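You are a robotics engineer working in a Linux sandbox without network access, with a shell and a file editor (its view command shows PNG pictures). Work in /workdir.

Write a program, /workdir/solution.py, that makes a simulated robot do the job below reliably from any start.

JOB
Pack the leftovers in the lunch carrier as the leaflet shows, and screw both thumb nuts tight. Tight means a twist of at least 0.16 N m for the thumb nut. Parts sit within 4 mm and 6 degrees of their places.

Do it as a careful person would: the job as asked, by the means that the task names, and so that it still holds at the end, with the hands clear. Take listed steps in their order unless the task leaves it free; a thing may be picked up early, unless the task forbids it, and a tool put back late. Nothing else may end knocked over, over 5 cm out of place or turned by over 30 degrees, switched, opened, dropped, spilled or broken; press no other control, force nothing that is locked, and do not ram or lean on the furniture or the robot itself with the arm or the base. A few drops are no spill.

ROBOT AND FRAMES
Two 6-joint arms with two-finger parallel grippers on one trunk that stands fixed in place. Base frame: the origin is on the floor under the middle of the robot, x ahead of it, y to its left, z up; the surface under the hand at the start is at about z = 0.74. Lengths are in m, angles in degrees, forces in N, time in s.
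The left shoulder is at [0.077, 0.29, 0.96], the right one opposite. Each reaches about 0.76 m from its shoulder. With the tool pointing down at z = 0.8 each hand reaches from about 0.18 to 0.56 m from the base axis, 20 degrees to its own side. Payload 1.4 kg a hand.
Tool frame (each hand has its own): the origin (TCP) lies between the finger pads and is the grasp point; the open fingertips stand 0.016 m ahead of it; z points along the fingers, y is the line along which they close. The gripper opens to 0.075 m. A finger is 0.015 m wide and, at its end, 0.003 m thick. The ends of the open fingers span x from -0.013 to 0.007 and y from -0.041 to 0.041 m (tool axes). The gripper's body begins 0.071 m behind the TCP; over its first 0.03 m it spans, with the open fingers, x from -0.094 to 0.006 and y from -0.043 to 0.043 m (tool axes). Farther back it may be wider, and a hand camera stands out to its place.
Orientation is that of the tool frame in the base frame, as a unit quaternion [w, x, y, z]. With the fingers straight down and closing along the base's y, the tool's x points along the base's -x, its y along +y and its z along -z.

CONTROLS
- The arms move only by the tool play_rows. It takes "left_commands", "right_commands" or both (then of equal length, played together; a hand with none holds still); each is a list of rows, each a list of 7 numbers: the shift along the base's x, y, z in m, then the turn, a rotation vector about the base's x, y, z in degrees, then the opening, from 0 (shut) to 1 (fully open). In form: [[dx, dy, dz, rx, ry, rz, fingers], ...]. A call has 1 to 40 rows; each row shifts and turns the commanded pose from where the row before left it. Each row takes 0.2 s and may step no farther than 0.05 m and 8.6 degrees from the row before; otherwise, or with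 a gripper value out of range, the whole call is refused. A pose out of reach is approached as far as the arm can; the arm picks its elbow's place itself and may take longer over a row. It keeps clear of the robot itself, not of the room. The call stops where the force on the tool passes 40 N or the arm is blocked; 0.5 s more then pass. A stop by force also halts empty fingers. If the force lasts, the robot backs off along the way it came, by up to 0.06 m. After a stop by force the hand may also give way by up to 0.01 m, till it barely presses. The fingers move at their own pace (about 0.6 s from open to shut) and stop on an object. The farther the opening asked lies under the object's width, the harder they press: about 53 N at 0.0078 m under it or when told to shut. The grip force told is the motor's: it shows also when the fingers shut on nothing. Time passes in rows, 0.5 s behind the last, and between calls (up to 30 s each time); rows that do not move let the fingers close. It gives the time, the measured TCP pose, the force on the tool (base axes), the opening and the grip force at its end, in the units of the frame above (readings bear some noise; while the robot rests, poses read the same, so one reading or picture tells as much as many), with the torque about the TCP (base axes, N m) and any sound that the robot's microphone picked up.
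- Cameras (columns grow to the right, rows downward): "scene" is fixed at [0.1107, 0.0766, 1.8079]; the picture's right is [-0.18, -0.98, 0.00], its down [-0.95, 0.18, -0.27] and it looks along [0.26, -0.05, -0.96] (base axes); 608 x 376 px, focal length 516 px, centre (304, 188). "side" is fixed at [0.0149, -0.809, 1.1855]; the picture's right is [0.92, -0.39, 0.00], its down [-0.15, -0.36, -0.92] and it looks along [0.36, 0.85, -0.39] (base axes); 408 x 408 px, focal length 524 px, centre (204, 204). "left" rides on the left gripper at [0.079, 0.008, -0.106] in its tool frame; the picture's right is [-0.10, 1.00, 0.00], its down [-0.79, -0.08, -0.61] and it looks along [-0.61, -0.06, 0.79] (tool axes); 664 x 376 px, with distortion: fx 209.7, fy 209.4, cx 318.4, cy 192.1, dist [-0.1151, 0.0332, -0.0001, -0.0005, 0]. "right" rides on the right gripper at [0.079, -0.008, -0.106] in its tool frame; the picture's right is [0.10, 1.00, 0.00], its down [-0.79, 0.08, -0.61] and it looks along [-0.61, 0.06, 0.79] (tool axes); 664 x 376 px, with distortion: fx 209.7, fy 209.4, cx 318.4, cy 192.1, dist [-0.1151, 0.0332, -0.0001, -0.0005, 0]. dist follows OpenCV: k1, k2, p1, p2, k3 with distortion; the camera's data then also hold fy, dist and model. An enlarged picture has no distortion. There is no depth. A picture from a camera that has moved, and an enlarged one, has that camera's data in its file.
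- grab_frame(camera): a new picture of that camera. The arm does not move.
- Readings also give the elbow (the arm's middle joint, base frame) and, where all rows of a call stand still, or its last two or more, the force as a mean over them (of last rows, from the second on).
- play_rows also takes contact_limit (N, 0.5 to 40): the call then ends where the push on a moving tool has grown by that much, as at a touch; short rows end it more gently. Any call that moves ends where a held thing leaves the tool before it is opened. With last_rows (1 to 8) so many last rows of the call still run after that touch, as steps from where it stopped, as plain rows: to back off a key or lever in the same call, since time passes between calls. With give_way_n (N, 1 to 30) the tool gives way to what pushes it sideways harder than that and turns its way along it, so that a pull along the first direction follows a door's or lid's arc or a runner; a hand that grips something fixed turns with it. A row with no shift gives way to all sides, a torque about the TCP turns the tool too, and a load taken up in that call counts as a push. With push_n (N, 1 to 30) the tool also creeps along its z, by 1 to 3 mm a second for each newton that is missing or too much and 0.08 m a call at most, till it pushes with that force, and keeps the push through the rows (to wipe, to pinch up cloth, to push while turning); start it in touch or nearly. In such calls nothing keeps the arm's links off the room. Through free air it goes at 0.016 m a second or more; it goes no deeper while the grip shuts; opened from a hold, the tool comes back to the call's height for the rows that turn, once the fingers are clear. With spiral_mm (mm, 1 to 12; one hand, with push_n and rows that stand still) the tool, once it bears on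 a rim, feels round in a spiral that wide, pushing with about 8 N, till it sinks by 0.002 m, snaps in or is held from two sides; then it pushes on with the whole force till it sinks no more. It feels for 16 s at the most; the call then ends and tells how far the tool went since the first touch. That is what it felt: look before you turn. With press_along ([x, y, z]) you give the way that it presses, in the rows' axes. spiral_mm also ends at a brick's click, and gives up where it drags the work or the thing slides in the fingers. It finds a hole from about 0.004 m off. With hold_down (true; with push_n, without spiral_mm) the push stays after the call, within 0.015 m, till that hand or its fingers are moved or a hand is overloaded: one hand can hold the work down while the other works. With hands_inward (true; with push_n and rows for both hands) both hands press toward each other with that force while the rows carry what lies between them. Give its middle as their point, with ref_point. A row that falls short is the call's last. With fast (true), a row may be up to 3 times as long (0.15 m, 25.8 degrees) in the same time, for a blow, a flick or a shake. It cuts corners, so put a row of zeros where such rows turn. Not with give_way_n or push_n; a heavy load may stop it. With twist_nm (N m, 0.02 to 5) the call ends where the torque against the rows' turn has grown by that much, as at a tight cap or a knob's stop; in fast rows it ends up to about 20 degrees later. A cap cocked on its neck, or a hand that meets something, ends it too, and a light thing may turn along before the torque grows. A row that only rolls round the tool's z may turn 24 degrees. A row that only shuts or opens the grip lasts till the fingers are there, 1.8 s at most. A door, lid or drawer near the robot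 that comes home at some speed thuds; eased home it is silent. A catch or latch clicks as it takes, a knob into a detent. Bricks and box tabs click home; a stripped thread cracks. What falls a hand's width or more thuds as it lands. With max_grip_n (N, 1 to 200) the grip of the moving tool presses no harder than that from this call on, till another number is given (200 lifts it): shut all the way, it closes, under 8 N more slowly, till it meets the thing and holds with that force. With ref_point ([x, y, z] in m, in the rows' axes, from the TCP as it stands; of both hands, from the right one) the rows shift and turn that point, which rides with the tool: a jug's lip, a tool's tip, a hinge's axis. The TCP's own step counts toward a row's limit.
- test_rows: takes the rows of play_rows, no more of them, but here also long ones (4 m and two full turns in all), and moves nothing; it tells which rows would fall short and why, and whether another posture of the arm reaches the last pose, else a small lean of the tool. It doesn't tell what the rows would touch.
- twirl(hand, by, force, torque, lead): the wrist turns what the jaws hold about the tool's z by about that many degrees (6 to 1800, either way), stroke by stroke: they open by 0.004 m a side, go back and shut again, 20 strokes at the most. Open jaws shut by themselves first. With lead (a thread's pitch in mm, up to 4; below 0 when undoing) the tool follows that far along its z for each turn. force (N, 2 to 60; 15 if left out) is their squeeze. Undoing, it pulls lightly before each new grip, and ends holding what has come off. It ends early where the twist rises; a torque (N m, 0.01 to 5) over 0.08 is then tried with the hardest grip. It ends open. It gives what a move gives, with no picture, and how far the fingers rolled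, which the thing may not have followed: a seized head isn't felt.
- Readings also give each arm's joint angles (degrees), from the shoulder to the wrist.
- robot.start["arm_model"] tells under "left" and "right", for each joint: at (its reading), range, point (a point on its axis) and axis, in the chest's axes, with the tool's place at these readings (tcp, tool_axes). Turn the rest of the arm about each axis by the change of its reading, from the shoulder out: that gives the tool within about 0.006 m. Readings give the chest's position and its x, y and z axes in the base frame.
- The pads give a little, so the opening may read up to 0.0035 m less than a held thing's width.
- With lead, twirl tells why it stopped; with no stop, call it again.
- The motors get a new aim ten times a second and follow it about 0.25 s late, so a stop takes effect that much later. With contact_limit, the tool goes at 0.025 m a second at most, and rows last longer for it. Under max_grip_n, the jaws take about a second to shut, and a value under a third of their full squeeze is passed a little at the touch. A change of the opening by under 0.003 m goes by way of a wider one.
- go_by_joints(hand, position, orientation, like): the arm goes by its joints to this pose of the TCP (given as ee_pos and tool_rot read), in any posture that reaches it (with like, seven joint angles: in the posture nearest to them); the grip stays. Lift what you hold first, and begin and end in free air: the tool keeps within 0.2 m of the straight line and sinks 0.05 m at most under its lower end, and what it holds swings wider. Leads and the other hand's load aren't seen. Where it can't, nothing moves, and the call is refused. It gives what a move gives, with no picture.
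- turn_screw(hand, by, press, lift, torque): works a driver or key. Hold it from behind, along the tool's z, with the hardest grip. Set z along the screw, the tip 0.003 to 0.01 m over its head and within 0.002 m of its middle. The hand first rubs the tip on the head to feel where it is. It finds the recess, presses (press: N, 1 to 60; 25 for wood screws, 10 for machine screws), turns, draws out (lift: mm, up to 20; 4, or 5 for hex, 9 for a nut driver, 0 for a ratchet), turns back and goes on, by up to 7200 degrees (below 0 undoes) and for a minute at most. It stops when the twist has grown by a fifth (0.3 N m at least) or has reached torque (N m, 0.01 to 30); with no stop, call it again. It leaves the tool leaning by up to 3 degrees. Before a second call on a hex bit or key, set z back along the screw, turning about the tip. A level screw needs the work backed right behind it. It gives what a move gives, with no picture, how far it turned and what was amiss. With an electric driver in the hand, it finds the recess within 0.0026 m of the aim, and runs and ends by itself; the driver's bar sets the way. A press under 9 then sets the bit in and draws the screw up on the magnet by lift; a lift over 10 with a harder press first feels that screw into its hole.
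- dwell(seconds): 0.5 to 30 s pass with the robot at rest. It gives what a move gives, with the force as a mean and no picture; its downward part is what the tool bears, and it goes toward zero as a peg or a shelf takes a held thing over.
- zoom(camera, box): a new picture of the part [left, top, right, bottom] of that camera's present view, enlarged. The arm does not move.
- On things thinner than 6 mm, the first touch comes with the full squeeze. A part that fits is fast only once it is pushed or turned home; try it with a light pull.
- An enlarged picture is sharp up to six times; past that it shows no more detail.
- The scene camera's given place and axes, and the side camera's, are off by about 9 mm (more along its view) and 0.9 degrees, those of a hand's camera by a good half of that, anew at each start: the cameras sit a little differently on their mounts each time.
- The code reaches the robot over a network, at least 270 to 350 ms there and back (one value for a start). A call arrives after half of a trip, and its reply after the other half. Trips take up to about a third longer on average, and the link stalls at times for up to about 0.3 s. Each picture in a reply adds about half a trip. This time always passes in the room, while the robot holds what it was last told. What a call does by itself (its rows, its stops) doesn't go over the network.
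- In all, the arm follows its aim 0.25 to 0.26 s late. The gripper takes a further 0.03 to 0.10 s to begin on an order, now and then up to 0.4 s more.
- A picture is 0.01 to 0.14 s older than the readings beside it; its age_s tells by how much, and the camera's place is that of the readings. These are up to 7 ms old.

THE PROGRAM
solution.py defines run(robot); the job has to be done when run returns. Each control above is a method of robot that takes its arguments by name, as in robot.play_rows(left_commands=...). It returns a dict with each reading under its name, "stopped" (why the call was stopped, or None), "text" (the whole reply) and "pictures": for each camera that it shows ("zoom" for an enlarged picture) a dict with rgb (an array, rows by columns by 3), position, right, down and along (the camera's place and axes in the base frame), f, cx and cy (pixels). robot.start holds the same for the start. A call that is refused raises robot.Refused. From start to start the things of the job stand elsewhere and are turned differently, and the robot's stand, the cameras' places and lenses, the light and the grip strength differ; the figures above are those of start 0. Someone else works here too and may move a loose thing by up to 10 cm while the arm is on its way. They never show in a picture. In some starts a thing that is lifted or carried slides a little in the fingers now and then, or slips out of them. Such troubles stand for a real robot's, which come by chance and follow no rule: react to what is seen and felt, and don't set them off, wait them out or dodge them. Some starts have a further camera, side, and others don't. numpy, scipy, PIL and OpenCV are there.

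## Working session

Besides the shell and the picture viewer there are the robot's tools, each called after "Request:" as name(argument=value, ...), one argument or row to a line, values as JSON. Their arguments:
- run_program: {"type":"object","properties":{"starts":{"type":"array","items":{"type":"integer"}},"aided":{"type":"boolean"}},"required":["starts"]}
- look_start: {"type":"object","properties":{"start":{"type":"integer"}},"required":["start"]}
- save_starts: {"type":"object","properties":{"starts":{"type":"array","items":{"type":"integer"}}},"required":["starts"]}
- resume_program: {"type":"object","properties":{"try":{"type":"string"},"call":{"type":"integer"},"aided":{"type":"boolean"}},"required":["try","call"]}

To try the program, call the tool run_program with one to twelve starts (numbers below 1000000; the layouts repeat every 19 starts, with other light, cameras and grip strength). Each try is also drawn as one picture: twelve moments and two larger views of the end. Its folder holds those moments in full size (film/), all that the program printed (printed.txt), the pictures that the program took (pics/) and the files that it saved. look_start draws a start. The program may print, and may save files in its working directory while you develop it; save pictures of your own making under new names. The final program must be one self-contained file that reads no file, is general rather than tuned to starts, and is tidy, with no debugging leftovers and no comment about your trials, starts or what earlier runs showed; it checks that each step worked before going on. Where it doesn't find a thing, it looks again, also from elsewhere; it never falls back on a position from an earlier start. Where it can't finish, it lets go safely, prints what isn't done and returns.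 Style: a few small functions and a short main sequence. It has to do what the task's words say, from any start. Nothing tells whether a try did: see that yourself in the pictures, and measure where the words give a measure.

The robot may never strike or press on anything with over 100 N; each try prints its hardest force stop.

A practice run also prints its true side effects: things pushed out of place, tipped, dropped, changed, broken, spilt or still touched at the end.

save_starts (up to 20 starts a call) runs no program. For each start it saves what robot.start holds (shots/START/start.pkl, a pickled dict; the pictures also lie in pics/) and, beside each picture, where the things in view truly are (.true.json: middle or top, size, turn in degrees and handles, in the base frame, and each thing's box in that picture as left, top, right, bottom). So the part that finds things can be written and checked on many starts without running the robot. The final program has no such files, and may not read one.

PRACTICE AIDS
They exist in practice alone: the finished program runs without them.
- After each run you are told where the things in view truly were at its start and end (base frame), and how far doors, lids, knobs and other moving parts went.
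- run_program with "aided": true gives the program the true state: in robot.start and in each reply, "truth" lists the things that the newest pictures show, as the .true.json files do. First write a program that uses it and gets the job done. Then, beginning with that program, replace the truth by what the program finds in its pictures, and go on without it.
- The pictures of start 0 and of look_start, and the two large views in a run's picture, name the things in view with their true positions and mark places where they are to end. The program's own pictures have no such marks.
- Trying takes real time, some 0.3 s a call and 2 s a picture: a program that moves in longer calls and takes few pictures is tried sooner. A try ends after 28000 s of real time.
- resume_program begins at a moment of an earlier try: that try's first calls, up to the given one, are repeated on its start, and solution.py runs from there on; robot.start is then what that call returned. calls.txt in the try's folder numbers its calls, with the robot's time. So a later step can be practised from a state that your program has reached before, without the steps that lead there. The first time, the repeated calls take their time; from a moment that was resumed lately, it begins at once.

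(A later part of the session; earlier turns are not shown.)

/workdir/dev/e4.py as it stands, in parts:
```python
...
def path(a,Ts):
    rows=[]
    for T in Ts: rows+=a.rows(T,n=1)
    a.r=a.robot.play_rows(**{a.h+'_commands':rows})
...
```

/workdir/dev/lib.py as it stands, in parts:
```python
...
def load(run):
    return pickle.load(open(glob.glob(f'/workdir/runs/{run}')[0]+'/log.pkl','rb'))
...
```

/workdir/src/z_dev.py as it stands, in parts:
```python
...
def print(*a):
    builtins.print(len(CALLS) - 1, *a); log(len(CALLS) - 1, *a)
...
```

View /workdir/dev/end212.png

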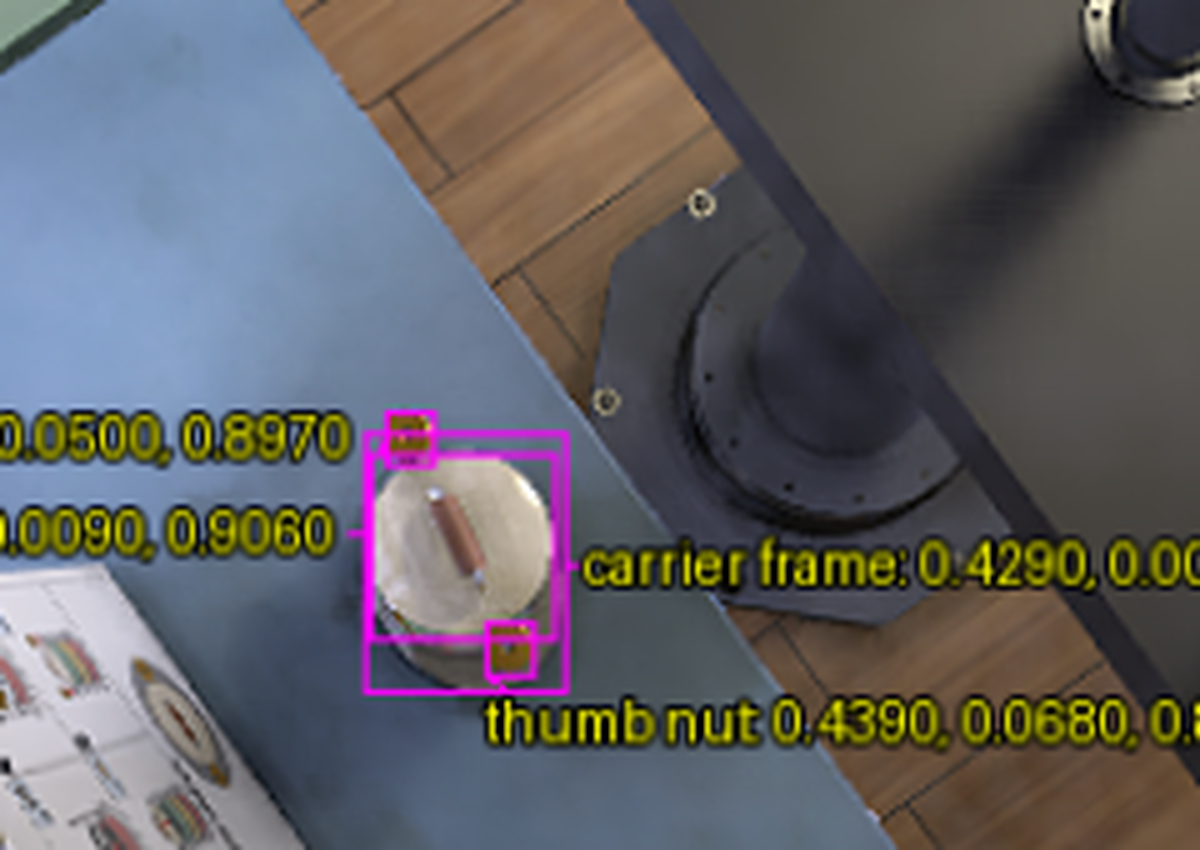

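View /workdir/runs/035_start215/film.png

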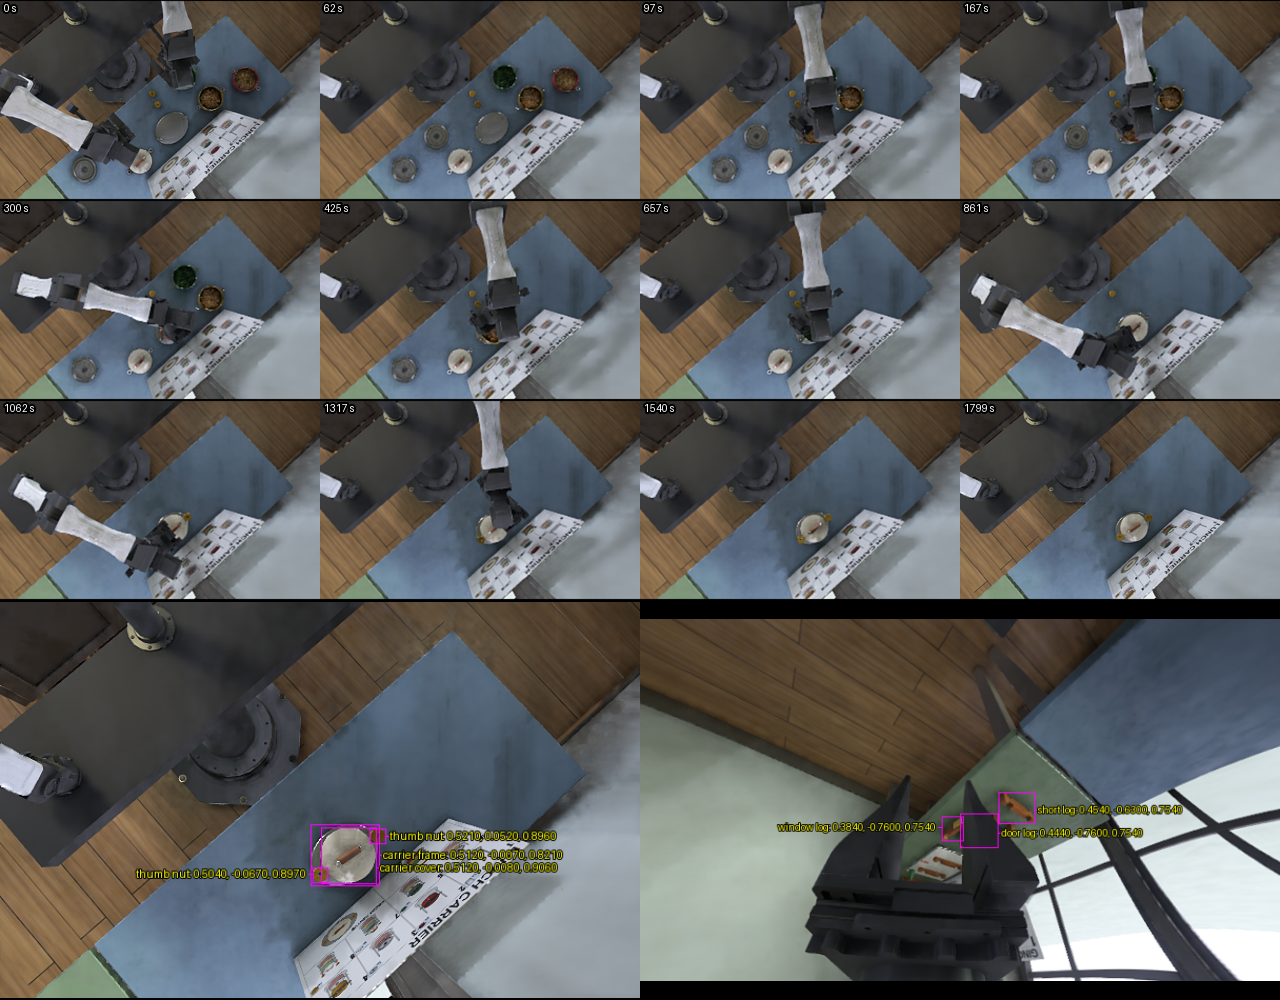

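```bash
cd /workdir/runs; python - <<'E'
import json,glob,os
for s in (214,215,218,219,220,221,222,223):
    d=f'035_start{s}/pics'
    out=[]
    for f in sorted(glob.glob(d+'/*.json')):
        j=json.load(open(f))
        pos=j.get('position')
        if pos and pos[2]>1.5: out.append(os.path.basename(f)[:-5])
    print(s,out)
print(j)
E
```

```text
214 ['000_scene', '004_zoom', '005_zoom', '006_zoom', '027_scene', '048_zoom', '049_zoom', '050_zoom', '357_zoom', '358_zoom', '359_zoom']
215 ['000_scene', '004_zoom', '005_zoom', '007_zoom', '028_scene', '112_zoom', '113_zoom', '114_zoom', '540_zoom', '541_zoom', '543_zoom']
218 ['000_scene', '005_zoom', '006_zoom', '007_zoom', '028_scene', '098_zoom', '099_zoom', '100_zoom']
219 ['000_scene', '004_zoom', '005_zoom', '007_zoom', '027_scene', '272_zoom', '273_zoom', '274_zoom', '292_zoom', '293_zoom', '294_zoom', '300_zoom', '301_zoom', '302_zoom']
220 ['000_scene', '004_zoom', '005_zoom', '006_zoom', '026_scene', '335_zoom', '336_zoom', '337_zoom']
221 ['000_scene', '004_zoom', '005_zoom', '006_zoom', '032_scene', '150_zoom', '151_zoom', '152_zoom', '361_zoom', '362_zoom', '363_zoom']
222 ['000_scene', '004_zoom', '005_zoom', '006_zoom', '027_scene', '035_zoom', '036_zoom', '038_zoom']
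223 ['000_scene', '004_zoom', '005_zoom', '006_zoom', '027_scene', '035_zoom', '036_zoom', '037_zoom']
{'position': [0.3507, 0.0718, 0.9627], 'right': [0.2045, 0.9782, 0.0353], 'down': [0.4007, -0.1166, 0.9088], 'along': [0.8932, -0.1717, -0.4158], 'f': 293.5, 'cx': 454.2, 'cy': 298.5, 'age_s': 0.027}
```

```bash
cd /workdir/runs; cat > /workdir/dev/sheet.py <<'E'
import sys,glob,os
from PIL import Image, ImageDraw
def sheet(run, idxs, out, before=5, after=3, w=400):
    fs=sorted(glob.glob(f'/workdir/runs/{run}/pics/*.png'))
    nums=[int(os.path.basename(f).split('_')[0]) for f in fs]
    sel=[]
    for i in idxs:
        k=nums.index(i)
        sel+=fs[k-before:k+after]
    cols=4; h=int(w*0.62)
    S=Image.new('RGB',(cols*w,((len(sel)+cols-1)//cols)*h))
    for n,f in enumerate(sel):
        im=Image.open(f).convert('RGB'); im.thumbnail((w,h)); ImageDraw.Draw(im).text((3,3),os.path.basename(f),fill='yellow')
        S.paste(im,((n%cols)*w,(n//cols)*h))
    S.save(out)
if __name__=='__main__':
    sheet(sys.argv[1],[int(a) for a in sys.argv[3:]],sys.argv[2])
E
python /workdir/dev/sheet.py 035_start215 /workdir/dev/s215.png 112 540; python /workdir/dev/sheet.py 035_start221 /workdir/dev/s221.png 150 361
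```

```text
(no output)
```

View /workdir/dev/s215.png

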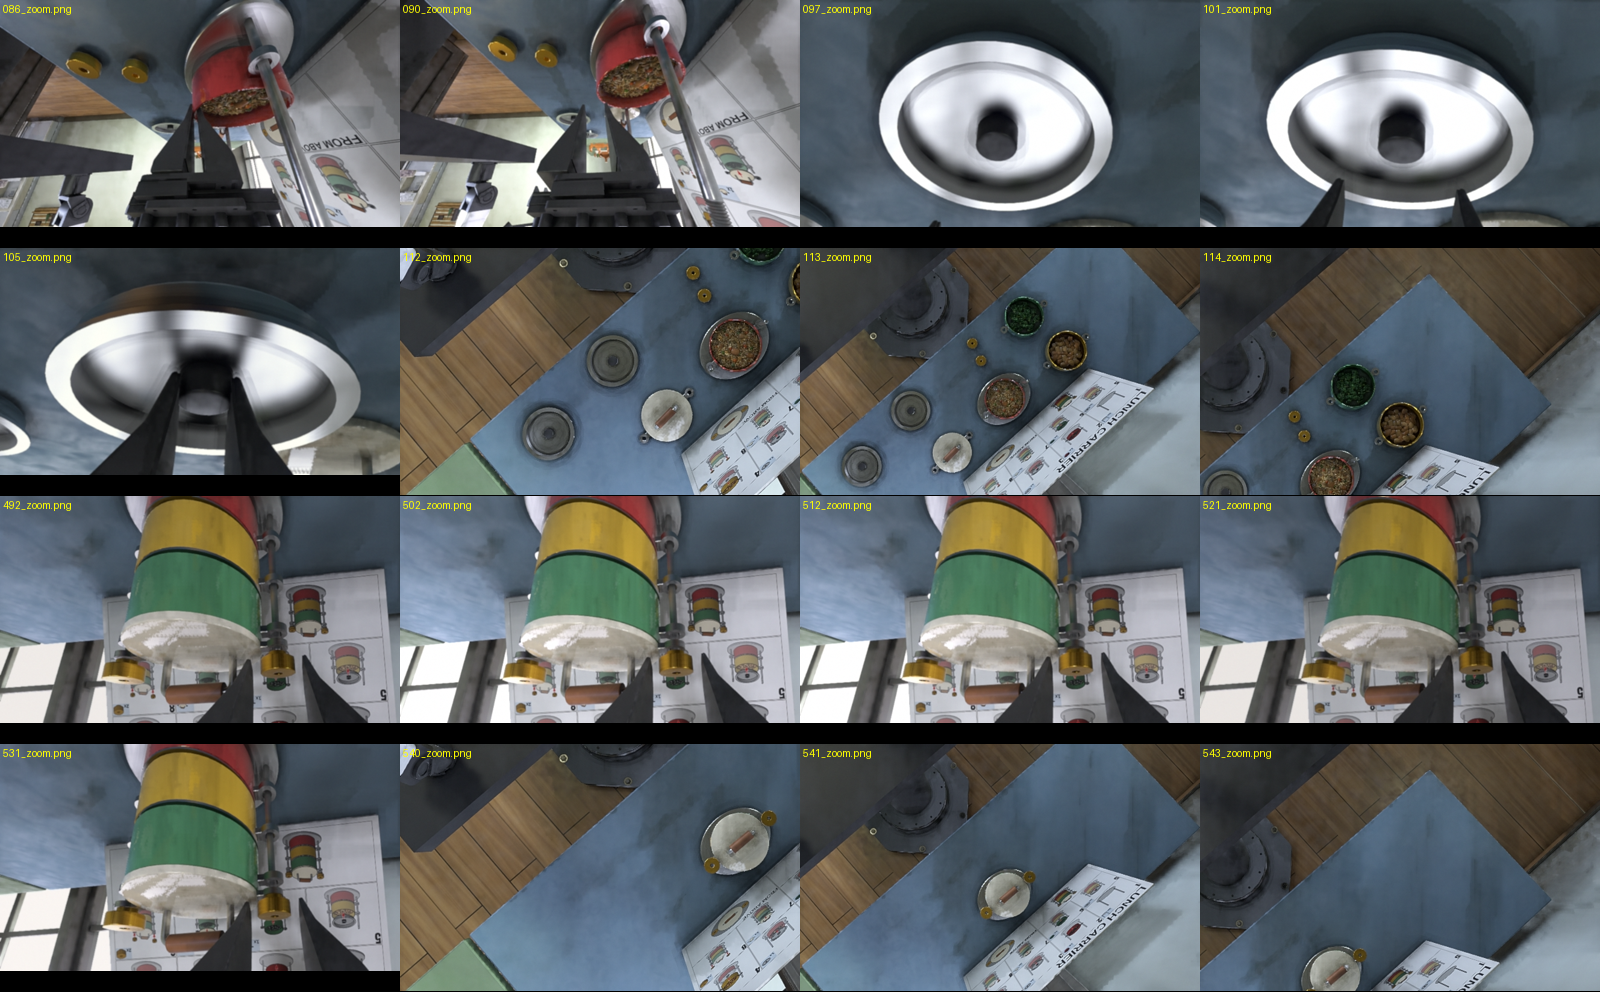

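View /workdir/dev/s221.png

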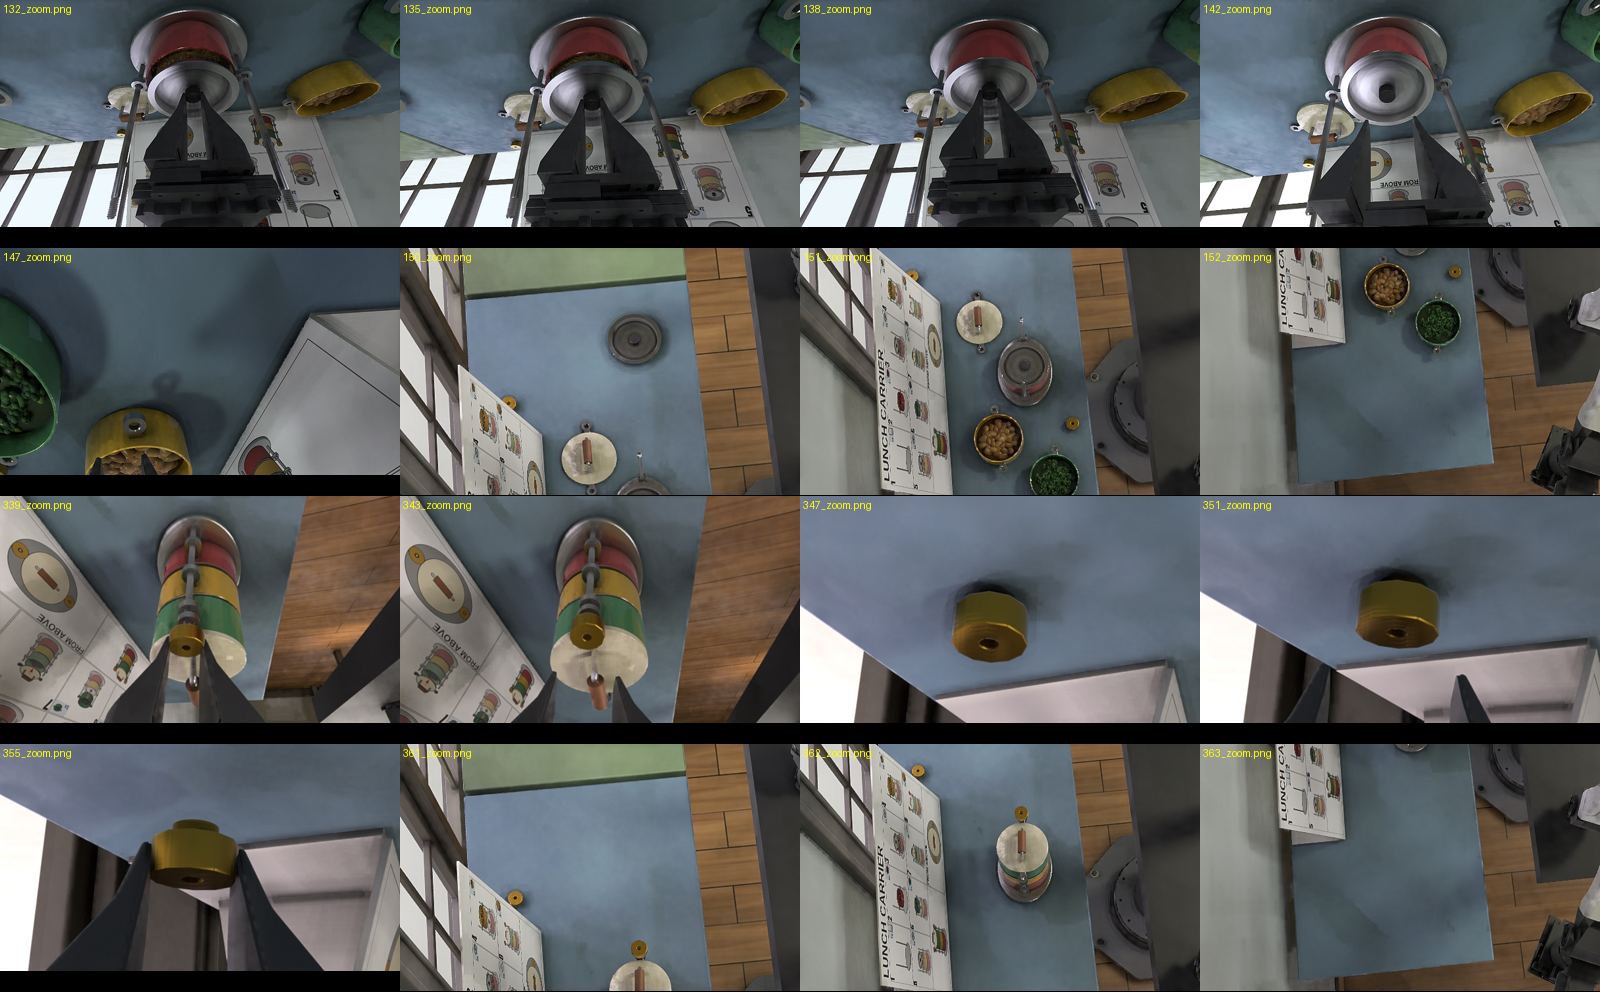

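```bash
cd /workdir/dev; python - <<'E'
from sheet import sheet
sheet('035_start214',[48,357],'s214.png',before=6,after=2)
sheet('035_start219',[272,292,300],'s219.png',before=2,after=2)
sheet('035_start218',[98],'s218.png',before=6,after=2)
E
```

```text
(no output)
```

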